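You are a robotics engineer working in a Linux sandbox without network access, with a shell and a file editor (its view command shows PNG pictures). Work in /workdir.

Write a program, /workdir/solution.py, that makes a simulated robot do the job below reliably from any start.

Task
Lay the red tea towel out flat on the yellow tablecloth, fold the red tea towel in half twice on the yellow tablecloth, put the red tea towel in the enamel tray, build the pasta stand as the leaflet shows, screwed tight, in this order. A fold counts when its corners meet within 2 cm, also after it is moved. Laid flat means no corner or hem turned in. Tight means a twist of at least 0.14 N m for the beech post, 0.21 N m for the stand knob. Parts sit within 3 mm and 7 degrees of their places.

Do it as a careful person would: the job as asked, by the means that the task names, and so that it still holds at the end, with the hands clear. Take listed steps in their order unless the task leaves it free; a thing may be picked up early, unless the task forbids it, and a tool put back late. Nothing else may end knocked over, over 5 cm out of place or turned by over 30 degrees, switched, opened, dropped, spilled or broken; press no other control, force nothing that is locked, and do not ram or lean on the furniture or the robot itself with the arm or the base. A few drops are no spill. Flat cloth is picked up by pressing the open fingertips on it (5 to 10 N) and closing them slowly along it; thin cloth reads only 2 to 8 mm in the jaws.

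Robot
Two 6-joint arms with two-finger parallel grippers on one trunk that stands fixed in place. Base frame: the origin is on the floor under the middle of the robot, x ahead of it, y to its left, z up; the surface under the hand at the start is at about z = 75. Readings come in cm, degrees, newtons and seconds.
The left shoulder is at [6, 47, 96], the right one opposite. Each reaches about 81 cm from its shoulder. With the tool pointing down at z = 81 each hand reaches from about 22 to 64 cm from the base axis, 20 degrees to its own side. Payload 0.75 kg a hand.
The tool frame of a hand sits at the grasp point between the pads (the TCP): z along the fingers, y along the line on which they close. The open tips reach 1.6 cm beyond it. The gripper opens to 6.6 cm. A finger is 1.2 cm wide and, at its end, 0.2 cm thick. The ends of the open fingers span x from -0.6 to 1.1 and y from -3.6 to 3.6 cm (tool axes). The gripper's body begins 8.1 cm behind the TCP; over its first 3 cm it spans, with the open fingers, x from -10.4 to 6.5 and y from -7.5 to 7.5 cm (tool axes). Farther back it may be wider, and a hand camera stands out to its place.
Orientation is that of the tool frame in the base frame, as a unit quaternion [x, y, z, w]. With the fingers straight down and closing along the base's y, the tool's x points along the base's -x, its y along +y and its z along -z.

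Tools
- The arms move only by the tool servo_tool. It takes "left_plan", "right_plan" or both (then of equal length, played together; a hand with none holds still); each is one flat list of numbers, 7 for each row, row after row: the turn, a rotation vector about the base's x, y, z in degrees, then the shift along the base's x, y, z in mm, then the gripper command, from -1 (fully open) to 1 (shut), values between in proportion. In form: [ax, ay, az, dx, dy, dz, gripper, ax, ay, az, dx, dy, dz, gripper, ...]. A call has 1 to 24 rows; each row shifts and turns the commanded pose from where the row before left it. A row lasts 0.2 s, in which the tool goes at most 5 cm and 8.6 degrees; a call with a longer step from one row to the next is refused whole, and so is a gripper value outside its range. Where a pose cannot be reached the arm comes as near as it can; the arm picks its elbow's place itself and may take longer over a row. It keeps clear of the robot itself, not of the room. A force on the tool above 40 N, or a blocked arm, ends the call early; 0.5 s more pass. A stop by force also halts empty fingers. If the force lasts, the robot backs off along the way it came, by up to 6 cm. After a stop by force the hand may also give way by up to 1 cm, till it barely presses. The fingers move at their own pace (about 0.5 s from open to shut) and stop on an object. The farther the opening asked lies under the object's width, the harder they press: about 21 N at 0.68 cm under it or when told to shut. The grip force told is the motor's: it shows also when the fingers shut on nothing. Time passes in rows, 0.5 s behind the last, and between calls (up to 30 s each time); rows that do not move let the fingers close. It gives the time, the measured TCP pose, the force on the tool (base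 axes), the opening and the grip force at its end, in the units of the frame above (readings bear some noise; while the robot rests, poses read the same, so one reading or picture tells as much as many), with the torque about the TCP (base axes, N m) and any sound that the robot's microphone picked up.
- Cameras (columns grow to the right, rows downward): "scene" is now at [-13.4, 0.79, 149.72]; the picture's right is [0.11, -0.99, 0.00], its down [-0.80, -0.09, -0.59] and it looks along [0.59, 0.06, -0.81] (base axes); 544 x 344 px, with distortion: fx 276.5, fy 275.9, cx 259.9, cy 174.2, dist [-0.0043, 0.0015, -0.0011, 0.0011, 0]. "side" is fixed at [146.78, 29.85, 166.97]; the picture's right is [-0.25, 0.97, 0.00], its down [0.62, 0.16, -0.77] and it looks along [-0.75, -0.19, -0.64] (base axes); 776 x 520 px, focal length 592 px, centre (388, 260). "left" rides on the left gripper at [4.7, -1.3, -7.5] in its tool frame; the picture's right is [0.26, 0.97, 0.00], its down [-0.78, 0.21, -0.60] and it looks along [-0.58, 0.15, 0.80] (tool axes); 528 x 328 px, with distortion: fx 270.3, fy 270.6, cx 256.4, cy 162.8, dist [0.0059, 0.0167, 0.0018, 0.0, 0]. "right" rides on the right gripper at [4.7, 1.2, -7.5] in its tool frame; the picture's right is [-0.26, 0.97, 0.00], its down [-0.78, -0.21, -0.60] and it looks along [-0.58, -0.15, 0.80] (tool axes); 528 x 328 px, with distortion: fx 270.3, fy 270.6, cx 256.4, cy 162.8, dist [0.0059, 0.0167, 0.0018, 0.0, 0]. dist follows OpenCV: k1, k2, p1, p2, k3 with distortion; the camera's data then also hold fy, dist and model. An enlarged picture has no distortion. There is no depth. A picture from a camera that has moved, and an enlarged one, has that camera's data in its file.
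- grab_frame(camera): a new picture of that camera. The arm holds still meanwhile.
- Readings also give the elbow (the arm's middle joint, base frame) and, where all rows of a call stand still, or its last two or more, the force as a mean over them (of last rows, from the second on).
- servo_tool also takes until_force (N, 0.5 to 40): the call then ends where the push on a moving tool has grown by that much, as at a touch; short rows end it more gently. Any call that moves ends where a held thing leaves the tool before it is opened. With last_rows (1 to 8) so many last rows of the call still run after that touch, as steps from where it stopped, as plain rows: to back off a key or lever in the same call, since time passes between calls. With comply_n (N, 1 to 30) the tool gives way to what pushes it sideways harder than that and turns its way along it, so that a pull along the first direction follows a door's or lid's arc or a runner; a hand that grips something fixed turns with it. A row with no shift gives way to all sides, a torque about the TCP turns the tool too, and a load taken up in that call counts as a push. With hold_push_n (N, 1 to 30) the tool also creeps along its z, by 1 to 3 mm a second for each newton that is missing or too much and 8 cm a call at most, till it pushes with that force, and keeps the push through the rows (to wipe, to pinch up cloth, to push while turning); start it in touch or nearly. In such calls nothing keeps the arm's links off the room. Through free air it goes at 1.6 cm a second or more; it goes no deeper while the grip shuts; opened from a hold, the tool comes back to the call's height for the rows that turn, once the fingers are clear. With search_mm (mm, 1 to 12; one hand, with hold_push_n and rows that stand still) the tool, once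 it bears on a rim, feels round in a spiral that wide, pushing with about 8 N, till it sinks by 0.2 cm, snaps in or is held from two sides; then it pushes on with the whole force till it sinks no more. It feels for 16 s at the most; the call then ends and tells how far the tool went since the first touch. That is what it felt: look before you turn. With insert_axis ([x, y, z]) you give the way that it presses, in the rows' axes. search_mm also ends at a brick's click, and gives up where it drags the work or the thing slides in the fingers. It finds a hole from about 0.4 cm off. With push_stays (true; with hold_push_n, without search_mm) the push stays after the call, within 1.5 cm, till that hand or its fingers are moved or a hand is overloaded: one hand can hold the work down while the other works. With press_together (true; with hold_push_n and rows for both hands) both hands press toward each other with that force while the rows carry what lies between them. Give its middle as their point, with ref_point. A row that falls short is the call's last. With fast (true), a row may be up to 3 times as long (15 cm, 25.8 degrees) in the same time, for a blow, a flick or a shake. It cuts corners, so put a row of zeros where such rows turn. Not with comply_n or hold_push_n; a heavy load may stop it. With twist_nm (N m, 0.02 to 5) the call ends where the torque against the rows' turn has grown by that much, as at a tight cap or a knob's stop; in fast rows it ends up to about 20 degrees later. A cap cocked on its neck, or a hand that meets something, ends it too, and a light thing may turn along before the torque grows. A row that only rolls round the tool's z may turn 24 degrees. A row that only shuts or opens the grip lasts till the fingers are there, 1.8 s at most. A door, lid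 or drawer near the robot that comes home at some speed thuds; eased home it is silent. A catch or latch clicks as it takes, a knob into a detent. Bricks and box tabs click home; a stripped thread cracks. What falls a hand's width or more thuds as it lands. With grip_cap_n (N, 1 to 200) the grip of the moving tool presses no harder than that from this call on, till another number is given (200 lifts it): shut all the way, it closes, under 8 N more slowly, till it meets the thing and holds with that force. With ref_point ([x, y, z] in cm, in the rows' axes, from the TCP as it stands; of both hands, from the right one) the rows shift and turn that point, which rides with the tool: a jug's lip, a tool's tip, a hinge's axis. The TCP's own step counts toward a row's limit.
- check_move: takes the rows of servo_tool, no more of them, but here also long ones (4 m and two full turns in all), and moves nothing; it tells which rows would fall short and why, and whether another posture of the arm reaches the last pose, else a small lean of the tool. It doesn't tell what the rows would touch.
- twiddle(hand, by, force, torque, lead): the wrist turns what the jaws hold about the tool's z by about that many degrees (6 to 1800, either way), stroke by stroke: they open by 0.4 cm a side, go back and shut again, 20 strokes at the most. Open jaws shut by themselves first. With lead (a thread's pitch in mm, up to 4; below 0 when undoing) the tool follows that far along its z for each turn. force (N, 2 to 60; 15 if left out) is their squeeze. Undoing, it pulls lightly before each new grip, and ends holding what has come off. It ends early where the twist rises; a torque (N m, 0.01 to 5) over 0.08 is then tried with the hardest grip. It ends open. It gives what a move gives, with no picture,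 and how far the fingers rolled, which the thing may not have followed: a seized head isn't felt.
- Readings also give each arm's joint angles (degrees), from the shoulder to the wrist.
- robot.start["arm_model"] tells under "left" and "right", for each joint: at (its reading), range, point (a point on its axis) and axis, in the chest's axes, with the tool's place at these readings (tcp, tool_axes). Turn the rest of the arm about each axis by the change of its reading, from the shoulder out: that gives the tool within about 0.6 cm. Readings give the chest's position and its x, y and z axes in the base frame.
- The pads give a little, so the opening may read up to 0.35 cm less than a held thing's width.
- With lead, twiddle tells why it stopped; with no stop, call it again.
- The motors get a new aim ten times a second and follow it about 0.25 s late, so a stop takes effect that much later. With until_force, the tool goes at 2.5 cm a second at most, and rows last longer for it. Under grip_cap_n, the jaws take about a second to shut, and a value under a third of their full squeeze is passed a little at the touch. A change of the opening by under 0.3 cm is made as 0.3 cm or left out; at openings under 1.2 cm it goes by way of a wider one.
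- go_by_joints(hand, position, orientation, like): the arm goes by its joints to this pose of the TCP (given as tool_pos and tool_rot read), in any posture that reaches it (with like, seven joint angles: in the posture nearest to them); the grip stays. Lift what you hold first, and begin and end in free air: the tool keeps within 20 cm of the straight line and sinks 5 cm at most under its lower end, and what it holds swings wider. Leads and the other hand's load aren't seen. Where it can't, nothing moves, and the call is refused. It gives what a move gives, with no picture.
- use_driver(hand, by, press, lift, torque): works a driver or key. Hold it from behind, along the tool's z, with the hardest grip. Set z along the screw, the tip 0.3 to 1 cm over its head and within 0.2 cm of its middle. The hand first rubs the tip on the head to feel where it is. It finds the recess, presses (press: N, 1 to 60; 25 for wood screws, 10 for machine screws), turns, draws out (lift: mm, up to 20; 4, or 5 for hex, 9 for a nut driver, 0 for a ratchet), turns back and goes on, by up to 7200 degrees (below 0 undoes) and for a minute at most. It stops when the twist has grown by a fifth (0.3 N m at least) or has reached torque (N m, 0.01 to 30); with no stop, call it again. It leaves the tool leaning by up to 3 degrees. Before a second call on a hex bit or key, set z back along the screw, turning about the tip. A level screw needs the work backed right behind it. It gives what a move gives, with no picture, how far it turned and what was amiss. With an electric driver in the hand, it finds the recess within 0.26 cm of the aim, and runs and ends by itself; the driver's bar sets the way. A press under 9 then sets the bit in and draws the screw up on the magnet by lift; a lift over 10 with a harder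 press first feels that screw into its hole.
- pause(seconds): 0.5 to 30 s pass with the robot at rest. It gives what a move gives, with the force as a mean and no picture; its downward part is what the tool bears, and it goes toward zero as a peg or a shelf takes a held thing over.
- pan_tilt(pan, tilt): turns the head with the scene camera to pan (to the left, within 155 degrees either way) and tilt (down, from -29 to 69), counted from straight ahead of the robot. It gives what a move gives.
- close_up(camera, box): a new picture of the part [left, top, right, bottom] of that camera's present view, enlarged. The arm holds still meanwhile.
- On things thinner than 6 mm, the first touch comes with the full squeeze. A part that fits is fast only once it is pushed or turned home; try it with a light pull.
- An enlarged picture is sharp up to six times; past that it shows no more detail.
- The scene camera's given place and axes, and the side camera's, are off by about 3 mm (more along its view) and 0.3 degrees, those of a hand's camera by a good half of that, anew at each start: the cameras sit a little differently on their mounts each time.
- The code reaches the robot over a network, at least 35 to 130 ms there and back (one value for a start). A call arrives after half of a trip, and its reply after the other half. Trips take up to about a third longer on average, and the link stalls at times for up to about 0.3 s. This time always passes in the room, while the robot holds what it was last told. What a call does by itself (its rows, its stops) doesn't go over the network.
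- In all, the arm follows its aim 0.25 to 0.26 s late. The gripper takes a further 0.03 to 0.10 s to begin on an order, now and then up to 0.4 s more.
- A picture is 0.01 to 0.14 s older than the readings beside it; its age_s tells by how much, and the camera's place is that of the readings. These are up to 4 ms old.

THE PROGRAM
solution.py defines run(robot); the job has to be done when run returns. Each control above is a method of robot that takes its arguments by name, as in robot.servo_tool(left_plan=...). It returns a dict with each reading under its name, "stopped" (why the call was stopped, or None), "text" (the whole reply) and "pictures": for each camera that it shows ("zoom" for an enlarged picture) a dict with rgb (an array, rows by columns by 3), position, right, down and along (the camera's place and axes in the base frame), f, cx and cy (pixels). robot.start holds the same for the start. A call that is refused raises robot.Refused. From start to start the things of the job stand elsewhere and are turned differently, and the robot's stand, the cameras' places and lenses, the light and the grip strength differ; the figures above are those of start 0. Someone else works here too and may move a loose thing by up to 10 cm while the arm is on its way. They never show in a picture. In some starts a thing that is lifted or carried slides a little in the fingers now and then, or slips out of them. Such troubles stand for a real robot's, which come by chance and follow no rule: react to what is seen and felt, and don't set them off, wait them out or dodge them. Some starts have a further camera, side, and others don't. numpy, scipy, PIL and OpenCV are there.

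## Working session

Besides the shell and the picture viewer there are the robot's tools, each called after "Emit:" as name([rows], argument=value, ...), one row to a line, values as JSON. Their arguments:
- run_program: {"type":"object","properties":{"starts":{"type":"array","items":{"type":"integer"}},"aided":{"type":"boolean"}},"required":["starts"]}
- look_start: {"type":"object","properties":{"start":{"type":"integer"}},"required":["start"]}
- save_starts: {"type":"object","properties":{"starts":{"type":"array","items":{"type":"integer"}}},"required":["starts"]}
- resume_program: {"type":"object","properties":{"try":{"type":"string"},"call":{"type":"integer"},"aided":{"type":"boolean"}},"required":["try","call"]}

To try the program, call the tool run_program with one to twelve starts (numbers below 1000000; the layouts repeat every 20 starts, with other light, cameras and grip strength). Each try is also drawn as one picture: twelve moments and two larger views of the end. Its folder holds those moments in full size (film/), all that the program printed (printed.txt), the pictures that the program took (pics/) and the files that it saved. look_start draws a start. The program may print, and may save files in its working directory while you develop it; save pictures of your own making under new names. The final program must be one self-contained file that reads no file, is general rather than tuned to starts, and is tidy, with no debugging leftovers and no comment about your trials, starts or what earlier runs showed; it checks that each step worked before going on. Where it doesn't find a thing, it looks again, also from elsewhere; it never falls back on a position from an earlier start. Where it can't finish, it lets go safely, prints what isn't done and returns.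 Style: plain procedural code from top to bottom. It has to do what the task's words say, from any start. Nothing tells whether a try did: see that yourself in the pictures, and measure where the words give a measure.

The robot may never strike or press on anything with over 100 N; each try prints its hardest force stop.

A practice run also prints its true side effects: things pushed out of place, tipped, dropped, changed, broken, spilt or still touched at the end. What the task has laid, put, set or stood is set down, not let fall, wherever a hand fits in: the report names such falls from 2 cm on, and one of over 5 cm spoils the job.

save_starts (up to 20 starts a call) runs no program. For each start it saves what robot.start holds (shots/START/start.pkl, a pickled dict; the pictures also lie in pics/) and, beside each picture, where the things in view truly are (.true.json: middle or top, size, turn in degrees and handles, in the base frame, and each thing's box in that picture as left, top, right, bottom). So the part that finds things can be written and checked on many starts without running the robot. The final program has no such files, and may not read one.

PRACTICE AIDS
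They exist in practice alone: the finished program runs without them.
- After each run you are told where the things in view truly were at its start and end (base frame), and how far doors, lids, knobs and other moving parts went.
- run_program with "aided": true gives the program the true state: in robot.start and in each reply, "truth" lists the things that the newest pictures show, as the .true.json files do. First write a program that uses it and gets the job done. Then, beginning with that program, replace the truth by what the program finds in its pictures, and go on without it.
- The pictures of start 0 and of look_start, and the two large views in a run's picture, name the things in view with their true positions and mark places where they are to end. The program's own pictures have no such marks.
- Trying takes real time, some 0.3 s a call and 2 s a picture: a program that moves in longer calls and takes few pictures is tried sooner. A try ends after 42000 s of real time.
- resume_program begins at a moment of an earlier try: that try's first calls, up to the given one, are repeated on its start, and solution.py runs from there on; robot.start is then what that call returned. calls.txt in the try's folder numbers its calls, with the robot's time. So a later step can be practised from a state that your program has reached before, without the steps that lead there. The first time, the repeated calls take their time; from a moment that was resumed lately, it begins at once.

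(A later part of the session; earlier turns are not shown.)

```bash
cd /workdir && cat src/core.py && cat src/main.py && cat build.py && cat mk.sh
```

```text
import cv2
import numpy as np
from scipy import fft
from scipy.optimize import least_squares
from scipy.spatial import ConvexHull
from scipy.spatial.transform import Rotation

# Lengths are in cm and angles in degrees, in the base frame as the scene camera sees it.
HANDS = ("left", "right")
JOINTS = [0, 1, 3, 4, 5, 6]
UP = np.array([0.0, 0.0, 1.0])
ORIGIN = np.zeros(3)
LEVEL = np.eye(3)
TABLE = 75.0
OPEN = 6.6
TIP = 1.6
REACH = 59.5  # from the shoulder to the wrist
PLAY = np.array([0.13, 1.05, 0.36, 0.1, 0.14, 0.12])  # how far each joint trails its aim by friction
SAG = np.array([0, 1.0, 0, 0, 0, 0])  # how far each joint hangs under its aim
STIFFNESS = np.array([3.0, 10.0, 10.0, 0.7, 2.0, 0.7])  # of the joints, in N cm per square degree

S = {}  # what is known of the robot and the things


class Failed(Exception):
    """A step could not be done."""


def need(done, what):
    if not done:
        raise Failed(what)


def attempt(step, *args, tries=3):
    """Does a step, and begins it again if it fails."""
    for _ in range(tries - 1):
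        try:
            return step(*args)
        except Failed as problem:
            print(f"Trying again: {problem}.")
            log('AGAIN', problem)
    return step(*args)


# ---------------------------------------------------------------- geometry

def vec(*a):
    return np.array(a, float)


def unit(v):
    v = np.asarray(v, float)
    return v / (np.linalg.norm(v, axis=-1, keepdims=True) + 1e-12)


def norm(v):
    return float(np.linalg.norm(v))


def rot(v):
    """Rotation matrix of a rotation vector."""
    return cv2.Rodrigues(np.radians(np.asarray(v, float)))[0]


def rotvec(R):
    return Rotation.from_matrix(R).as_rotvec(degrees=True)


def turn_onto(a, b):
    """The smallest rotation that takes the direction a to b."""
    normal = np.cross(unit(a), unit(b))
    return rot(unit(normal) * angle(a, b))


def angle(a, b):
    return float(np.degrees(np.arccos(np.clip(unit(a) @ unit(b), -1, 1))))


def heading(yaw):
    return vec(np.cos(np.radians(yaw)), np.sin(np.radians(yaw)), 0)


def bearing(v):
    return float(np.degrees(np.arctan2(v[1], v[0])))


def wrap(a, period=360):
    return (a + period / 2) % period - period / 2


def at_height(p, z):
    return vec(p[0], p[1], z)


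def apart(a, b):
    """Level distance."""
    return float(np.hypot(a[0] - b[0], a[1] - b[1]))


def tool(yaw, lean=0.0):
    """Fingers down, the hand camera looking toward yaw, the fingers leaning that way by lean."""
    return rot(yaw * UP) @ rot((0, -lean, 0)) @ np.diag([-1.0, 1.0, -1.0])


# ---------------------------------------------------------------- arm model

def forward(hand, q):
    """Tool position, tool axes and Jacobian at the joint angles q, as the motors tell them."""
    m = S["model"][hand]
    R, t = LEVEL, ORIGIN
    axes, points = [], []
    for a, c, d in zip(m["axis"], m["point"], q - m["at"]):
        axes.append(R @ a)
        points.append(R @ c + t)
        turn = rot(a * d)
        R, t = R @ turn, t + R @ (c - turn @ c)
    p, axes = R @ m["tcp"] + t, np.array(axes)
    return p, R @ m["axes"], np.vstack([np.radians(np.cross(axes, p - np.array(points))).T, axes.T])


def actual(hand, q, errors=None):
    """The same for the real arm: errors holds its joint offsets, its base's shift and tilt, and its sag."""
    e = S["errors"][hand] if errors is None else errors
    upper, fore, wrist = np.sin(np.radians([q[1] + 11, q[1] + q[2], q[1] + q[2] + q[4]]))
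    p, R, J = forward(hand, q + e[:6] + vec(0, e[11] * (upper + fore - 1.4) / 2, e[12] * (fore - 1), 0, e[13] * wrist, 0))
    tilt = rot((e[9], e[10], 0))
    return tilt @ (p - shoulder(hand)) + shoulder(hand) + e[6:9], tilt @ R, J


def shoulder(hand):
    return S["model"][hand]["point"][1]


def inverse(hand, p, R, q, model=actual, stiff=0.3):
    """Joint angles near q for a tool pose, and whether they reach it."""
    low, high = S["model"][hand]["range"].T
    weight = vec(1, 1, 1, stiff, stiff, stiff)
    q = np.array(q, float)
    for _ in range(40):
        p0, R0, J = model(hand, q)
        e = np.r_[p - p0, rotvec(R @ R0.T)] * weight
        if norm(e) < 0.002:
            break
        J = J * weight[:, None]
        step = np.linalg.solve(J.T @ J + 1e-4 * np.eye(6), J.T @ e)
        q = np.clip(q + step * min(1, 20 / (abs(step).max() + 1e-9)), low + 3, high - 3)
    return q, norm(e) < 0.05


def posture(hand, p, R):
    """Joint angles with the elbow up and the wrist bent down for a tool pose, or None."""
    m = S["model"][hand]
    way = bearing(p - 20 * R[:, 2] - shoulder(hand))
    base = m["at"][0] + wrap(way - bearing(m["point"][4] - shoulder(hand))) * np.sign(m["axis"][0][2])
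    seeds = [vec(base, 25, 70, 0, 70, roll) for roll in range(-150, 151, 30)]
    q, reached = inverse(hand, p, R, min(seeds, key=lambda s: norm(rotvec(forward(hand, s)[1] @ R.T))))
    return q if reached and q[2] > 24 and q[4] > 12 and abs(q[3]) < 110 else None


def setup(robot):
    start = robot.start
    S.clear()
    S.update(robot=robot, model={}, errors={}, mount={}, lens={}, q={}, slack={}, grip={}, opening={}, force={}, sights={}, held={},
             built=[], filled=[], strays=set())
    origin, axes = vec(*start["chest position"]), np.array(start["chest axes"], float).T
    for hand in HANDS:
        m = start["arm_model"][hand]
        S["model"][hand] = dict(
            at=vec(*m["at"])[JOINTS], range=np.array(m["range"])[JOINTS],
            point=np.array(m["point"])[JOINTS] @ axes.T + origin, axis=unit(np.array(m["axis"])[JOINTS] @ axes.T),
            tcp=axes @ m["tcp"] + origin, axes=Rotation.from_matrix(axes @ np.array(m["tool_axes"]).T).as_matrix())
        S["errors"][hand], S["slack"][hand], S["sights"][hand] = np.zeros(14), np.zeros(6), []
        S["grip"][hand] = start[hand + "_opening"]
    note(start)
    S["aim"] = {hand: forward(hand, S["q"][hand])[1] for hand in HANDS}


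def note(reply):
    """Keeps the readings of a reply; the joint angles are sharpened by the finer tool readings."""
    for hand in HANDS:
        if hand + "_tool_pos" in reply:
            q = vec(*reply[hand + "_joint angles"])[JOINTS]
            p, R, J = forward(hand, q)
            e = np.r_[reply[hand + "_tool_pos"] - p, rotvec(Rotation.from_quat(reply[hand + "_tool_rot"]).as_matrix() @ R.T)]
            weight = vec(5, 5, 5, 1, 1, 1)
            J = J * weight[:, None]
            S["q"][hand] = q + np.linalg.solve(J.T @ J + np.eye(6), J.T @ (e * weight))
            S["opening"][hand] = reply[hand + "_opening"]
            S["force"][hand] = vec(*reply.get(hand + "_mean force", reply[hand + "_contact_force"]))
            S["reply"] = reply
    return reply


def track(reply, args):
    """Follows how the tools are told to stand; a stop sets the aim of both arms to where they are."""
    for hand in HANDS:
        for turn in np.reshape(args.get(hand + "_plan", []), (-1, 7))[:, :3]:
            S["aim"][hand] = rot(turn) @ S["aim"][hand]
        if reply.get("stopped"):
            S["aim"][hand], S["slack"][hand] = forward(hand, S["q"][hand])[1], np.zeros(6)
    return reply


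def call(name, **args):
    return track(note(getattr(S["robot"], name)(**args)), args)


def pose(hand):
    return actual(hand, S["q"][hand])[:2]


# ---------------------------------------------------------------- moving

def row(a, b, opening, share=1.0):
    """A row of servo_tool that goes that share of the way from the aim a to the aim b."""
    turn, shift = rotvec(b[1] @ a[1].T), 10 * (b[0] - a[0])
    return [float(v) for v in (*turn * share, *shift * share, np.clip(1 - 2 * opening / OPEN, -1, 1))]


def still(openings):
    """Rows in which only the fingers move."""
    return sum((row((ORIGIN, LEVEL), (ORIGIN, LEVEL), opening) for opening in openings), [])


def go_to(hand, q):
    """Takes the arm to these joint angles by its joints; after this it is known exactly how the tool is aimed."""
    p, R, _ = forward(hand, q - SAG)
    call("go_by_joints", hand=hand, position=p.tolist(), orientation=Rotation.from_matrix(R).as_quat().tolist(), like=np.insert(q, 2, 0).tolist())
    S["aim"][hand], S["slack"][hand] = R, np.zeros(6)


def follow(ways, openings=None, rest=1, free=True, **options):
    """Takes the arms along ways, {hand: [joint angles, ...]}, in step, leading each joint by its friction.

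    With free false, what an arm falls short of its way is remembered as the push that it keeps up.
    """
    S["grip"].update(openings or {})
    targets, runs, plans, size = {}, {}, {hand: [] for hand in ways}, 3 if options.get("fast") else 1
    for hand, way in ways.items():
        q, slack, run = S["q"][hand], S["slack"][hand], np.zeros(6)
        targets[hand] = [q + slack]
        for k, step in enumerate(way):
            slack = np.clip(np.clip(slack, -PLAY, PLAY) + PLAY * (step - q) / 0.03, -PLAY, PLAY)
            targets[hand] += [q + slack] * (k == 0) + [step + slack]
            q, run = step, run * (run * (step - q) >= 0) + step - q
        runs[hand] = run
    aims = {hand: [forward(hand, q) for q in qs] for hand, qs in targets.items()}
    if all(abs(qs[1] - qs[0]).max() < 0.5 for qs in targets.values()):
        aims = {hand: poses[:1] + poses[2:] for hand, poses in aims.items()}
    for k in range(1, min(map(len, aims.values()))):
        whole = [row(poses[k - 1], poses[k], 0) for poses in aims.values()]
        n = int(max(max(norm(r[:3]) / 8.4, norm(r[3:6]) / 49) for r in whole) / size) + 1
        for hand, poses in aims.items():
            plans[hand] += row(poses[k - 1], poses[k], S["grip"][hand], 1 / n) * n
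    plans = {hand + "_plan": rows + still([S["grip"][hand]] * rest) for hand, rows in plans.items()}
    for first in range(0, min(map(len, plans.values())), 24 * 7):
        reply = call("servo_tool", **{name: rows[first:first + 24 * 7] for name, rows in plans.items()}, **options)
        if reply["stopped"]:
            break
    for hand, run in runs.items():
        slack = targets[hand][-1] - S["q"][hand]
        followed = (abs(run) > 0.7) | ((S["q"][hand] - ways[hand][-1] + run) * np.sign(run) > 0.1) & (abs(run) > 0.03)
        if not reply["stopped"]:
            S["slack"][hand] = np.where(followed, PLAY * np.sign(run), np.clip(slack, -PLAY, PLAY)) if free else slack
        if S["q"][hand][2] < 17:  # a straight elbow might go on to bend the wrong way
            log('STRAIGHT', hand, S["q"][hand], ways[hand][-1])
            go_to(hand, ways[hand][-1] + max(32 - ways[hand][-1][2], 0) * vec(0, -0.5, 1, 0, -0.5, 0))
    return reply


def lines(paths, step=3.0):
    """Joint angles along straight lines from where the tools are through their poses, {hand: [(p, R), ...]}, in step."""
    paths = {hand: [pose(hand), *poses] for hand, poses in paths.items()}
    ways = {hand: [S["q"][hand]] for hand in paths}
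    for leg in range(1, min(map(len, paths.values()))):
        legs = {hand: (*path[leg - 1], path[leg][0] - path[leg - 1][0], rotvec(path[leg][1] @ path[leg - 1][1].T)) for hand, path in paths.items()}
        n = int(max(max(norm(by) / step, norm(turn) / min(max(7.5, 1.6 * step), 4 * step)) for _, _, by, turn in legs.values())) + 1
        for hand, (p, R, by, turn) in legs.items():
            for k in range(1, n + 1):
                q, reached = inverse(hand, p + by * k / n, rot(turn * k / n) @ R, ways[hand][-1])
                if not reached and norm(actual(hand, q)[0] - p - by * k / n) > 0.7:
                    raise Failed(f"the {hand} arm does not reach {np.round(p + by).tolist()}")
                ways[hand].append(q)
    return {hand: way[1:] for hand, way in ways.items()}


def carry(paths, step=2.5, least=0.08, **options):
    """Takes what the hands hold along their paths, and tells whether they still hold it."""
    ways = lines(paths, step)
    for _ in range(4):
        stopped = follow(ways, **options)["stopped"]
        if not stopped or min(S["opening"][hand] for hand in ways) < least:
            break
        done = int(np.argmin(sum(np.linalg.norm(np.array(way) - S["q"][hand], axis=1) for hand, way in ways.items())))
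        ways = {hand: way[min(done + 1, len(way) - 1):] for hand, way in ways.items()}
    return min(S["opening"][hand] for hand in ways) >= least


def straight(hand, poses, step=3.0):
    return lines({hand: poses}, step)[hand]


def move(hand, p, R=None, step=3.0, opening=None, **options):
    R = pose(hand)[1] if R is None else R
    return follow({hand: straight(hand, [(np.array(p, float), R)], step)}, None if opening is None else {hand: opening}, **options)


def shift(hand, by, **options):
    return move(hand, pose(hand)[0] + by, **options)


def drawn_in(hand, p, R, spare=1.0):
    """The point p, drawn level toward the shoulder as far as it takes to reach it."""
    arm = p - 20 * R[:, 2] - shoulder(hand)
    room = np.sqrt((REACH - spare) ** 2 - arm[2] ** 2)
    return p - at_height(arm, 0) * max(0, 1 - room / apart(arm, ORIGIN))


def column(hand, q, height, step):
    """Joint angles that take the tool straight up from where it is at q to height."""
    p, R, _ = actual(hand, q)
    way = [q]
    for z in np.linspace(p[2], height, int(max(height - p[2], 0) / step + 0.9) + 1)[1:]:
        way.append(inverse(hand, drawn_in(hand, at_height(p, z), R), R, way[-1])[0])
    return way


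def route(hand, p, R, height, step):
    """Joint angles that take the tool up to height, across by the joints, and down to the pose."""
    goal = posture(hand, np.array(p, float), R)
    if goal is None:
        raise Failed(f"the {hand} arm does not reach {np.round(p).tolist()}")
    way, down = column(hand, S["q"][hand], height, step), column(hand, goal, height, step)[::-1]
    q0, a, b = way[-1], actual(hand, way[-1])[0], actual(hand, down[0])[0]
    n = int(max(1.2 * norm(b - a) / step, abs(down[0] - q0).max() / (2 * step))) + 1
    for k in range(1, n + 1):
        q = q0 + (down[0] - q0) * k / n
        here, axes, _ = actual(hand, q)
        way.append(inverse(hand, at_height(here, max(here[2], a[2] + (b[2] - a[2]) * k / n)), axes, q)[0])
    return way[1:] + down[1:]


def together(ways, openings=None, **options):
    """Follows ways of unequal length."""
    n = max(map(len, ways.values()))
    return follow({hand: way + way[-1:] * (n - len(way)) for hand, way in ways.items()}, openings, **options)


def travel(goals, height=0.0, step=4.5, opening=None, **options):
    """Takes the tools through free air, at height or above, to their poses, {hand: (p, R)}."""
    openings = None if opening is None else dict.fromkeys(goals, opening)
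    reply = together({hand: route(hand, p, R, height, step) for hand, (p, R) in goals.items()}, openings, **options)
    need(not reply["stopped"], "an arm was stopped on its way")


def rise(hands, height, step=4.0, **options):
    return together({hand: column(hand, S["q"][hand], height, step) for hand in hands}, **options)


def settle(hand, p, R, within=0.06, point=ORIGIN, tries=6, along=ORIGIN):
    """Brings the tool, and most exactly its point (tool axes), to the pose against the joints' friction; errors along matter less."""
    scale = LEVEL - 0.75 * np.outer(along, along)
    for _ in range(tries):
        here, axes, J = actual(hand, S["q"][hand])
        off, turned = p + R @ point - here - axes @ point, rotvec(R @ axes.T)
        if norm(scale @ off) < within and norm(turned) < 0.6 + 3 * within:
            return True
        if norm(off) > 0.8 or norm(turned) > 2:
            move(hand, p, R, step=0.8)
            continue
        J = np.vstack([scale @ (J[:3] + np.radians(np.cross(J[3:].T, axes @ point)).T), 0.06 * J[3:]])
        wanted, best = np.r_[scale @ off, 0.06 * turned], None
        for choice in range(1, 64):
            used = np.array([choice >> j & 1 for j in range(6)], bool)
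            step = np.zeros(6)
            step[used] = np.linalg.lstsq(J[:, used], wanted, rcond=None)[0]
            doubt = 0.04 + np.maximum(0.14 - abs(step), 0) + 0.08 * abs(np.sign(step) * PLAY - S["slack"][hand])
            cost = norm(J @ step - wanted) ** 2 + norm(doubt * used * np.linalg.norm(J, axis=0)) ** 2
            if best is None or cost < best[0]:
                best = cost, step
        follow({hand: [S["q"][hand] + best[1]]})
    return False


def reach(goals, within=0.4, step=3.0, **options):
    """Moves straight to the poses, {hand: (p, R)}, and moves on if the soft joints leave a tool short of its pose."""
    for _ in range(3):
        reply = follow(lines({hand: [goal] for hand, goal in goals.items()}, step), **options)
        goals = {hand: goal for hand, goal in goals.items() if norm(pose(hand)[0] - goal[0]) > within}
        if reply["stopped"] or not goals:
            break
    return reply


def pushed(hand, way):
    """Notes that the joints are loaded by a push of the tool along way."""
    torque = actual(hand, S["q"][hand])[2][:3].T @ unit(way)
    S["slack"][hand] = PLAY * np.clip(torque / 0.1, -1, 1)


def bias(hand, push):
    """Takes the lead out of the joints and sets their aims so that the tool pushes with that force where it is."""
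    q = S["q"][hand]
    aim = q + actual(hand, q)[2][:3].T @ push / STIFFNESS
    rows = row(forward(hand, q + S["slack"][hand]), forward(hand, aim), S["grip"][hand])
    if not call("servo_tool", **{hand + "_plan": rows})["stopped"]:
        S["slack"][hand] = aim - S["q"][hand]


def grip(hand, opening, **options):
    """Moves only the fingers, and returns the opening that they reach."""
    S["grip"][hand] = opening
    call("servo_tool", **{hand + "_plan": still([opening] * 2)}, **options)
    return S["opening"][hand]


# ---------------------------------------------------------------- the job

def get_ready():
    """Finds the stand's parts, and learns from looking at them where each arm truly is."""
    mount_cameras(S["robot"].start)
    survey()
    for hand in HANDS:
        calibrate(hand, VIEWS[hand])
        log(hand, S['errors'][hand])
        park(hand)
    checkpoint('cal')


def give_up():
    """Sets down what the hands hold, and takes them clear."""
    for hand in HANDS:
        try:
            if S["grip"][hand] < S["opening"][hand] - 0.08 and tips(hand)[2] > TABLE + 2:
                shift(hand, (TABLE + 2 - tips(hand)[2]) * UP, until_force=12)
            let_go(hand, width=OPEN)
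            park(hand, height=min(pose(hand)[0][2] + 6, TABLE + 40))
        except (Failed, S["robot"].Refused) as problem:
            print(f"The {hand} hand stays where it is: {problem}.")


def run(robot):
    setup(robot)
    undone = ["laying the towel flat, folding it twice and putting it in the tray", "building the pasta stand"]
    try:
        get_ready()
        for step in (tidy_towel, build_stand):
            step()
            undone.pop(0)
        print("The folded towel is in the tray and the pasta stand is built.")
    except (Failed, robot.Refused) as problem:
        log('FAILED', problem); checkpoint('failed')
        give_up()
        print(f"Stopped, because {problem}. Not done: {'; '.join(undone)}.")
import sys,zlib,base64,pickle
# build.py exp [checkpoint.pkl]
parts=['core','vision','parts','cloth','towel','stand','main']
import os
s=''.join(open(f'src/{p}.py').read() for p in parts if os.path.exists(f'src/{p}.py'))
if len(sys.argv)>1:
    st=''
    if len(sys.argv)>2:
        raw=open(sys.argv[2],'rb').read();st=base64.b64encode(zlib.compress(raw)).decode();print('call',pickle.loads(raw)['calls'])
    s+=open('src/dev.py').read()+f'STATE={st!r}\n'+open(f'src/{sys.argv[1]}.py').read()
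open('solution.py','w').write(s);compile(s,'solution.py','exec')
#!/bin/sh
# mk.sh EXP [cp]: x.py + exp
cat src/x.py src/$1.py > src/_e.py && python3 build.py _e ${2:-runs/011_start0/cp_cal.pkl}
```

```bash
cd /workdir && sed -n 255,325p src/towel.py && cat src/cloth.py && cat src/dev.py src/x.py src/e58.py src/t1.py
```

```text
    held, back = both_tips(), min(both_tips()[:, 0].min() - S["edge"] - 0.5, 7)
    both([raised(held, -0.5, 1.5)], 1.2, rest=0)
    both([raised(held, -back / 2, 4.5), raised(held, -back, 6)], 1.2, True)


def level_pair(x, y, span):
    return np.array([on_table(x, y), on_table(x, y + span)])


def spread(most):
    """Moves the left hand away from the right one till that feels the pull of the edge between them; returns the span at which it is just taut."""
    way, slack, pull = unit(at_height(tips("left") - tips("right"), 0)), S["force"]["right"], 0
    while apart(tips("left"), tips("right")) < most and pull < 2:
        need(not shift("left", 1.0 * way)["stopped"] and min(S["opening"].values()) > 0.08, "the towel slipped from a hand")
        pull = max((S["force"]["right"] - slack) @ way, 0)
        hs('spread')
    return apart(tips("left"), tips("right")) - pull / 8 + 0.1


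# ---------------------------------------------------------------- laying flat and folding

FLING = ((10, 0.8, 37.5), (20, 1.6, 37.5), (25, 2, 37.2), (25, 2, 34.5), (22, 2, 27), (18, 2, 20), (13, 2, 14), (9, 2, 9), (5, 1.5, 5.5), (1.5, 1.5, 4), (-2, 1.5, 3.8))
TURN = ((27.4, 28), (33.5, 25.3), (37.3, 21), (37.5, 16))


def is_flat(towel):
    short = np.tile(TOWEL, 2) - sides_of(towel["corners"])
    log('flat?', short, towel["cut"], area_in(towel["outline"]) / np.prod(TOWEL))
    return towel["cut"] < 0.9 and short.max() < 2.2 and area_in(towel["outline"]) > 0.9 * np.prod(TOWEL)


def lies_along(towel):
    """Whether the towel lies at about its full length, with a short edge toward the robot."""
    corners = towel["corners"]
    return (sides_of(corners) > (29.5, 0, 25, 11)).all() and abs(bearing(corners[1] - corners[0])) < 45


def tip_of(towel, way):
    """The point of the towel that lies farthest that way, and the way inward from it."""
    outline = towel["outline"]
    tip = outline[np.argmax(outline @ way)]
    return tip, unit(outline[abs(np.linalg.norm(outline - tip, axis=1) - 5) < 1].mean(0) - tip)


def draw_out(by):
    """Lifts the towel by what the left hand holds and lays it down trailing, that far off its usual place; returns the tip that hung lowest."""
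    held, yaw, start = tips("left"), yaw_of("left"), on_table(-1.5, 8) + by
    up = [(held, 3, yaw), (0.7 * held + 0.3 * start, 25, yaw), (0.2 * held + 0.8 * start, 46, 90), (start, 46, 90)]
    for way in (up, [(start + run * heading(8), 46 - 0.9 * run, 100) for run in (23, 47)]):
        need(carry({"left": [fingertips("left", *at) for at in way]}, rest=4), "the towel slipped from the hand")
    hs('rope')
    return tip_of(towel_in(see_table()), heading(190))


def take_diagonal(towel):
    """Gets two opposite corners out of a heap: what hangs lowest is a corner, and what hangs lowest from a corner is the opposite one."""
    way, by, goal = heading(np.random.uniform(-60, 20)), ORIGIN, on_table(4, 2)
    gather(dict(left=(towel["middle"] - 2.4 * way, way)), 0, HANDS, 5.7)
    for k in range(7):
        tip, inward = draw_out(by)
        if k == 0 or apart(tip, tips("left")) < 36 + 4 * (S["opening"]["left"] > 0.33):
            gather(dict(left=tip_of(see_towel(), heading(190 + 35 * (-1) ** k))), 1, HANDS)
            by = ORIGIN
        elif apart(tip, goal) > 3:
            by = by + goal - tip
        else:
            return gather(dict(right=(tip, heading(np.clip(bearing(inward), -10, 12)))), 1, HANDS)
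    raise Failed("no corner of the towel came free")


def take_corners(towel):


# ---------------------------------------------------------------- seeing the towel

AREA, CELL = ((16, 80), (-2, 76)), 0.2
TOWEL = (38.0, 28.0)
TRAY, RIM = (24.6, 19.1), 2.9


def disc(radius):
    n = 2 * int(round(radius / CELL)) + 1
    return cv2.getStructuringElement(cv2.MORPH_ELLIPSE, (n, n))


def cells(points):
    """Rows and columns in a map of the area."""
    return (np.asarray(points)[..., :2] - vec(AREA[0][0], AREA[1][0])) / CELL


def places(cells, z=TABLE):
    xy = np.asarray(cells) * CELL + vec(AREA[0][0], AREA[1][0])
    return np.concatenate([xy, np.full_like(xy[..., :1], z)], -1)


def largest(mask):
    """The outline of the largest patch of a map, as rows and columns."""
    outlines = cv2.findContours(mask.astype(np.uint8), cv2.RETR_EXTERNAL, cv2.CHAIN_APPROX_NONE)[0]
    return max(outlines, key=cv2.contourArea)[:, 0, ::-1] if outlines else np.zeros((0, 2), int)


def filled(outline, like):
    return cv2.fillPoly(np.zeros(like.shape[:2], np.uint8), [np.round(outline[:, ::-1]).astype(np.int32)], 1) > 0


def tints(rgb, shown):
    """How much redder, bluer and lighter than the tablecloth each place is."""
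    r, g, b = np.log(cv2.GaussianBlur(rgb.astype(np.float32) + 6, (0, 0), 0.7)).transpose(2, 0, 1)
    yellow = shown & (r - g < 0.35) & (g - b > 0.2) & (r > 4.7)
    return [c - np.median(c[yellow if yellow.any() else shown]) for c in (r - g, b - g, r)]


def table_map(pic, z=TABLE + 0.2):
    """Maps of where the picture shows the towel and the bare tablecloth."""
    rgb, _, shown = top_view(pic, z, CELL, AREA)
    redder, bluer, lighter = tints(rgb, shown)
    red = shown & (redder > 0.3) & (bluer > 0.12) & (lighter > -1.1)
    checks = largest(cv2.morphologyEx(red.astype(np.uint8), cv2.MORPH_CLOSE, disc(1.3)))
    towel = np.zeros_like(red)
    if len(checks) > 40:
        core = filled(checks, red)
        near = cv2.dilate(core.astype(np.uint8), disc(1.8)) > 0
        usual = np.median(bluer[core])
        pale = (bluer > 0.55 * usual) & (bluer < usual + 0.09) & (lighter > -0.33)
        towel = filled(largest(cv2.morphologyEx((core | near & pale).astype(np.uint8), cv2.MORPH_OPEN, disc(0.2))), red)
    bare = shown & (abs(redder) < 0.2) & (bluer < 0.13 + 0.25 * np.minimum(lighter, 0))
    return dict(towel=towel, red=red, bare=bare, shown=shown, rgb=rgb, tints=(redder, bluer, lighter))


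def four_corners(outline):
    """The four points of an outline that span the most of it, counter-clockwise from above."""
    hull = outline[ConvexHull(outline).vertices].astype(float)
    gap = hull[None] - hull[:, None]
    side = gap[:, :, None, 0] * gap[:, None, :, 1] - gap[:, :, None, 1] * gap[:, None, :, 0]
    a, c = np.unravel_index(np.argmax(side.max(2) - side.min(2)), side.shape[:2])
    return hull[[a, side[a, c].argmin(), c, side[a, c].argmax()]]


def corner_at(outline, guess, a, b):
    """The corner near guess whose edges leave it along a and b, and how much of its tip is missing; or None."""
    near = outline[np.linalg.norm(outline - guess, axis=1) < 10]
    if len(near) < 30:
        return None
    tip, sides = near[np.argmin(near @ (a + b))], []
    for along, inward in ((a, b), (b, a)):
        far, off = (outline - tip) @ along, (outline - tip) @ inward
        on = (far > 3) & (far < 8) & (abs(off) < 3)
        if on.sum() < 12:
            return None
        slope, first = np.polyfit(far[on], off[on], 1)
        sides.append((tip + first * inward, along + slope * inward))
    (p, u), (q, v) = sides
    corner = p + u * np.linalg.lstsq(np.c_[u, -v], q - p, rcond=None)[0][0]
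    return corner, np.linalg.norm(near - corner, axis=1).min()


def sharp_corners(outline, corners):
    """The corners of a four-sided outline more exactly, and the most that is missing of their tips."""
    found = [corner_at(outline, corners[k], unit(corners[k - 1] - corners[k]), unit(corners[k - 3] - corners[k])) or (corners[k], 9.0) for k in range(4)]
    return np.array([p if cut < 2 else corner for (p, cut), corner in zip(found, corners)]), max(cut for _, cut in found)


def sides_of(corners):
    return np.linalg.norm(np.roll(corners, -1, 0) - corners, axis=1)


def free_area(m):
    """Where the table begins along x, and where the board with the stand's parts ends along y."""
    _, bluer, lighter = m["tints"]
    seen = m["shown"] & ~(cv2.dilate(m["towel"].astype(np.uint8), disc(1.0)) > 0)
    found = []
    for axis, tint, box in ((0, lighter, ((17, 8), (30, 60))), (1, lighter / 3 - bluer, ((30, -1), (56, 20)))):
        (top, left), (bottom, right) = cells(box).astype(int)
        steps = np.ma.masked_array(cv2.Sobel(cv2.GaussianBlur(tint, (0, 0), 1.5), -1, axis, 1 - axis), ~seen)[top:bottom, left:right]
        found.append(box[0][axis] + CELL * np.argmax(steps.filled(0).mean(1 - axis)) + 0.3)
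    return found


def rim_near(blue, outline):
    """How well the tray's rim fits the blue places round that outline, and the tray's middle and the way its length points."""
    box = cv2.boxPoints(cv2.minAreaRect(outline.astype(np.float32)))
    best = at_height(places(box.mean(0)), TABLE), wrap(bearing(max(box[1] - box[0], box[2] - box[1], key=norm)) - 45, 180) + 45
    for step in (0.5, 0.15):
        line = np.arange(-6, 7) * step
        tries = [(best[0] + vec(x, y, 0), best[1] + 2 * a) for x in line for y in line for a in line[::2]]
        scores = sample(cv2.GaussianBlur(blue, (0, 0), 0.8 * step / CELL), cells([border(*t, TRAY, 2) for t in tries])[..., ::-1]).mean(1)
        best = tries[np.argmax(scores)]
    return scores.max(), best


def tray_in(pic):
    """The middle of the tray, empty or with the towel in it, and the way its length points; or None."""
    m = table_map(pic, TABLE + RIM)
    redder, bluer, lighter = m["tints"]
    white = m["shown"] & (bluer > 0.2) & (redder < 0.02) & (lighter > -0.45) & ~m["towel"]
    found = [(0.04, None)]
    for dish in (white.astype(np.uint8), cv2.morphologyEx((white | m["towel"]).astype(np.uint8), cv2.MORPH_CLOSE, disc(1.5))):
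        outline = largest(cv2.morphologyEx(dish, cv2.MORPH_OPEN, disc(1.5)))
        if len(outline) > 200 and (filled(outline, white) & white).sum() > 60 / CELL ** 2:
            blue = bluer - redder - np.median((bluer - redder)[filled(outline, white) & white])
            found.append(rim_near(np.clip(blue, 0, 0.2) * ~m["towel"], outline))
    log('rim', [round(float(f[0]), 3) for f in found])
    return max(found, key=lambda f: f[0])[1]


def rectangle(middle, yaw, size):
    """Corners counter-clockwise from the near right one."""
    return middle + np.array([a * size[0] * heading(yaw) + b * size[1] * heading(yaw + 90) for a, b in ((-1, -1), (1, -1), (1, 1), (-1, 1))]) / 2


def border(middle, yaw, size, gap=0.0):
    """Points along the sides of a rectangle, but not within gap of its corners."""
    corners = rectangle(middle, yaw, size)
    ends = [(a + gap * unit(b - a), b - gap * unit(b - a)) for a, b in zip(corners, np.roll(corners, -1, 0))]
    return np.vstack([np.linspace(a, b, 14) for a, b in ends])




import pickle, base64, zlib, traceback, time
np.set_printoptions(precision=2, suppress=True, linewidth=200)
T0 = time.time()
def log(*a):
    with open('log.txt', 'a') as f:
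        print(f"[{S.get('reply', {}).get('time_s', 0):.0f}#{S.get('calls', 0)} {time.time()-T0:.0f}]", *[round(x, 2) if isinstance(x, float) else x for x in a], file=f)
def lean_copy(x):
    if isinstance(x, dict):
        return {k: lean_copy(v) for k, v in x.items() if k not in ('robot', 'pictures', 'truth') and not isinstance(k, tuple) and not (k == 'rgb' and 'eye' in x)}
    if isinstance(x, list): return [lean_copy(v) for v in x]
    return x
def checkpoint(name):
    pickle.dump(lean_copy(S), open(f'cp_{name}.pkl', 'wb')); log('checkpoint', name)
def dump(name, x):
    pickle.dump(x, open(name + '.pkl', 'wb'))
LIMIT = 900
def call(name, **args):
    if time.time() - T0 > LIMIT: checkpoint('limit'); raise RuntimeError('time limit')
    r = track(note(getattr(S["robot"], name)(**args)), args)
    S['calls'] = S.get('calls', 0) + 1
    if 'truth' in r: S['truth'] = r['truth']
    if r.get('stopped'): log('  stopped:', name, str(r['stopped'])[:150])
    return r
def truth(name=None):
    t = S['truth']; t = t['things'] if isinstance(t, dict) else t
    return t if name is None else next((o for o in t if name in o['name']), None)
def resume(robot):
    if not STATE: return False
    S.clear(); S.update(pickle.loads(zlib.decompress(base64.b64decode(STATE)))); S['robot'] = robot
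    S.setdefault('held', {}); S.setdefault('built', []); S.setdefault('filled', []); S.setdefault('strays', set()); S.setdefault('aim', {h: forward(h, S['q'][h] + S['slack'][h])[1] for h in HANDS})
    return True
def keep(name, pic):
    dump(f"pic_{S['calls']:04d}_{name}", {k: v for k, v in pic.items() if not isinstance(k, tuple)})
    return pic
_look = look
def look(camera, *a, **k):
    return keep(camera, _look(camera, *a, **k))
_follow = follow
def follow(ways, *a, **k):
    before = {h: (S['q'][h].copy(), S['slack'][h].copy()) for h in ways}
    r = _follow(ways, *a, **k)
    with open('moves.pkl', 'ab') as f:
        pickle.dump((S['calls'], before, {h: np.array(w) for h, w in ways.items()}, {h: (S['q'][h], S['slack'][h], S['force'][h], r[h + '_moment']) for h in ways}, k), f)
    return r
def text2(r):
    for l in r['text'].split('\n'):
        if any(k in l.lower() for k in ('sound', 'click', 'crack', 'thud', 'heard')): log('   |', l[:200])
def begin(robot, hands=HANDS):
    if resume(robot): return
    setup(robot); mount_cameras(robot.start); survey()
    log({k: v[0] for k, v in S['parts'].items()})
    for hand in hands:
        r = calibrate(hand, VIEWS[hand]); log(hand, len(r) // 6, S['errors'][hand], float(np.sqrt((r ** 2).mean())))
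        park(hand)
    checkpoint('cal')
OFF = vec(0.4, 0.25, 0)
def tc():
    t = truth('tea towel'); c = np.array(t['own_corners'])[[1, 2, 3, 0]] + OFF
    return c
def tw(name, seen=None, side=False):
    if side: sv(name)
    try:
        t = truth('tea towel'); c = tc()
        log(name, *[' '.join(f'{v:.1f}' for v in p) + ' |' for p in c], 'open', t['lies_open'], 'top', t['top_z'], '' if seen is None else 'seen ' + ' '.join('-' if p is None else '(%.1f %.1f)' % tuple((p[0] if isinstance(p, tuple) else p)[:2]) for p in seen))
    except Exception as e: log(name, 'no truth', seen)
def errs(name, pairs=((0, 1), (3, 2), (0, 3), (1, 2), (0, 2), (1, 3))):
    t = tc(); log('   ERR', name, *[f"{a}{b}:{np.linalg.norm(t[a] - t[b]):.1f}({(t[a] - t[b])[0]:.1f},{(t[a] - t[b])[1]:.1f})" for a, b in pairs])
def sv(name):
    if not S.get('noside'):
        try: dump(f"pic_{S['calls']+1:04d}_{name}_s", call('close_up', camera='side', box=[330, 130, 690, 371])['pictures']['zoom']['rgb'])
        except Exception as e: log(e)
def hs(name=''):
    log('   ', name, *[f"{h} {tips(h).round(1)} t{np.degrees(pose(h)[1][2, 1]):.2f} o{S['opening'][h]} F{S['force'][h].round(1)}" for h in S.get('hs', HANDS)])
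def fresh(robot):
    old = pickle.loads(zlib.decompress(base64.b64decode(STATE)))
    setup(robot); mount_cameras(robot.start)
    for k in ('errors', 'mount', 'parts'): S[k] = old[k]
    follow(lines({'left': [(shoulder('left') + vec(27, 12, 3), tool(20))], 'right': [(shoulder('right') + vec(22, 33, 3), tool(50))]}, 4.5)); point_head(8, 50)
def again(robot, calls):
    # resume at any call: calibration from the stored state, readings from robot.start
    resume(robot); note(robot.start); S['calls'] = calls
    for h in HANDS:
        S['slack'][h] = np.zeros(6); S['grip'][h] = 0 if S['opening'][h] < 1.5 else S['opening'][h]
def tp(name):
    if name == 'rod':
        h = truth('hub'); rods = [o for o in S['truth'] if 'rod' in o['name'] and o['centre'][2] > 80]
        return h and log('   rods', *[f"{bearing(vec(*o['centre']) - h['centre']):.0f}:{ROD + FACE - apart(o['centre'], h['centre']):.2f}/{o['tilt']}" for o in rods])
    for o in S['truth']:
        if name in o['name']: log('   true', o['name'], np.array(o['centre']) + OFF, {k: v for k, v in o.items() if k not in ('name', 'centre', 'size', 'box')})
def sz(name, p, r=15):
    try:
        c = prepared(call('grab_frame', camera='side')['pictures']['side']) if 'side' not in S['lens'] else S['lens']['side']
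        S['lens']['side'] = c; u = project(c, p); w = max(r * c['f'] / norm(p - c['eye']), 44)
        dump(f"pic_{S['calls']+1:04d}_{name}_s", call('close_up', camera='side', box=[int(u[0] - 1.49 * w), int(u[1] - w), int(u[0] + 1.49 * w), int(u[1] + w)])['pictures']['zoom']['rgb'])
    except Exception as e: log(e)
def text(r): log('   |', ' '.join(l for l in r['text'].split('\n') if not any(k in l for k in ('_tool_', 'elbow', 'joint', 'chest', 'head pan', 'time_s', 'right_')))[:600])
def top_check(pattern, lengths, over):
    c = see_towel()['corners']; total = lengths - 2 * (c[1:3, 0] - S['edge'] + 0.5)
    sides, top = overhang([b[::-1] for b in pattern], total - 0.7 - over)
    log('TOP', top, 'bottom', over, 'total', total, 'sides', sides[:, 1])
def errs(name):
    t = tc(); d = {(a, b): t[a] - t[b] for a, b in ((0, 1), (3, 2), (0, 3), (1, 2), (0, 2), (1, 3))}
    d = {k: v for k, v in d.items() if norm(v) < 12}; w = max([norm(v) for v in d.values()] + [0]); name += " W%.1f" % w; d = {k: v for k, v in d.items() if len(d) < 6 or k[0] == 0}
    if d: log('   ERR', name, *[f"{a}{b}:{norm(v):.1f}({v[0]:.1f},{v[1]:.1f})" for (a, b), v in d.items()])
def close2(drifts, push, gentle):
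    for _ in range(3):
        openings = np.linspace(max(S["opening"][hand] for hand in drifts), 1.9, 9)
        if bear({hand: sum((row((ORIGIN, LEVEL), ((a - b) * drift, LEVEL), b) for a, b in zip(openings, openings[1:])), []) for hand, drift in drifts.items()}, push):
            break
    follow(lines({hand: [(pose(hand)[0] + 0.3 * UP, pose(hand)[1])] for hand in drifts}), rest=0)
    S["grip"].update(dict.fromkeys(drifts, 0))
    call("servo_tool", **{hand + "_plan": still([0]) for hand in drifts})
    hs('shut')
def errs(name):
    t = tc(); d = {(a, b): t[a] - t[b] for a, b in ((0, 1), (3, 2), (0, 3), (1, 2), (0, 2), (1, 3))}
    d = {k: v for k, v in d.items() if norm(v) < 12}; w = max([norm(v) for v in d.values()] + [0]); name += " W%.1f" % w; d = {k: v for k, v in d.items() if len(d) < 6 or k[0] == 0}
    if d: log('   ERR', name, *[f"{a}{b}:{norm(v):.1f}({v[0]:.1f},{v[1]:.1f},{v[2]:.1f})" for (a, b), v in d.items()])
def film(*names):
    global tw
    tw0 = tw
    def tw(name, *a):
        tw0(name, *a)
        if name in names: look('scene', box_corners((18, 42), (11, 47), (TABLE - 3, TABLE + 3)))
def pat(point, by=ORIGIN, name=''):
    travel({'left': fingertips('left', point, 3.5, 0)}, TABLE + 7, opening=0)
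    move('left', *fingertips('left', point + by, 1.0, 0), step=1.0, rest=0)
    bear({'left': still([0] * 4)}, 3); hs('pat'); errs('PAT ' + name); look('left')
    rise(['left'], TABLE + 7); errs('UP')
def run(robot):
    resume(robot); S['hs'] = ['left']
    middle, yaw = vec(51.1, 26.3, 75), 90
    try:
        pat(vec(45.5, 19.2, 75), vec(0, -0.8, 0), 'near right'); look('left')
        even_up(vec(43.6, 35.5, 75.4), 0)
        pat(vec(53.5, 19.2, 75), vec(0.8, 0, 0), 'far right'); 
        even_up(vec(43.6, 35.5, 75.4), 0)
        see_tray(); errs('END'); sz('end', middle, 13)
    except Failed as e: log('FAILED', e)

def build_stand(): pass
_attempt = attempt
def attempt(step, *a, tries=3):
    return _attempt(step, *a, tries=1 if step is fold_and_stow else 4 if step is lay_flat else tries)
```

```bash
cd /workdir && cat fq.sh fc.sh fs.sh fl.sh tl.sh lg.sh
```

```text
#!/bin/sh
# very short fold log
for r in "$@"; do ./fl.sh $r | grep 'runs\|SWING\| near \|ERR [A-Z]\|ERR released\|SIDES\|pinched left\|FAILED\|AGAIN\|stopped\|Error' | sed -e 's/pinched left \[[^]]*\]/pinched/' -e 's/right \[[^]]*\]//' ; tail -1 runs/$r*/log.txt | cut -d']' -f1; done
#!/bin/sh
for r in "$@"; do ./fs.sh $r | grep 'runs\|pressed \[\|pinched \[\|ERR [A-Z]\| in \| pat \|FAILED\|stopped\|Error' ; done
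#!/bin/sh
# shortest fold log
./fl.sh $1 'slide\| seen \| sides \|ERR now\| lean \|shut left\|ERR drawn\|drawn left\| out ' | sed -e 's/left //' -e 's/right //'
#!/bin/sh
# fold log
for r in runs/$1*; do echo $r; grep -v "exact\|bear\|vacated\|bands\|checkpoint\|stroked\|spread\|upright left\|taken left\| tray \| rim\|pattern${2:+\\|$2}" $r/log.txt | sed -e 's/ F\[[^]]*\]//g' -e 's/ 75\.[0-4] |/|/g' -e 's/ | */|/g' -e 's/  */ /g' -e 's/ *open [0-9.]* top [0-9.]*//' -e 's/^\[[0-9]*\(#[0-9]*\) [0-9]*\]/\1/' -e 's/ t-\?[0-9.]* o/ o/g' | cut -c1-150; cat $r/printed.txt | tail -3; done
#!/bin/sh
# towel log of the runs with that number
for r in runs/$1*; do ./lg.sh "exact\|stroked\| bear\| rim\|spread\|drawn left\|hang left\|taken left\|over left\|vacated [0-4]\.\|checkpoint\| tray \|bands\| taken \| drawn ${2:+\\|$2}" 400 $r | sed -e 's/ 75\.[0-4]//g' -e 's/ F\[[^]]*\]//g' -e 's/ | /|/g' -e 's/ top [0-9.]*//' | awk '{k=$0; sub(/^[^ ]* /,"",k); k=substr(k,1,45); if (k!=p && k!=q) print; q=p; p=k}' | cut -c1-170; done
#!/bin/sh
r=${3:-$(ls -d runs/* | tail -1)}; date +%H:%M; echo $r; sed -e 's/  */ /g' -e "s/'foot_top_z'/z/" -e "s/'yaw': //" -e "s/'tilt': /t/" -e 's/true [a-z]* /T/' -e 's/stopped: servo_tool stopped in/STOP/' -e 's/; the commanded.*//' -e 's/\[ /[/g' -e 's/ \]/]/g' -e 's/^\[\([0-9]*\)#\([0-9]*\) [0-9]*\]/\1#\2/' $r/log.txt | grep -v "${1:-zzzz}" | cut -c1-${2:-170}; grep -A12 Traceback $r/printed.txt | tail -5
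```

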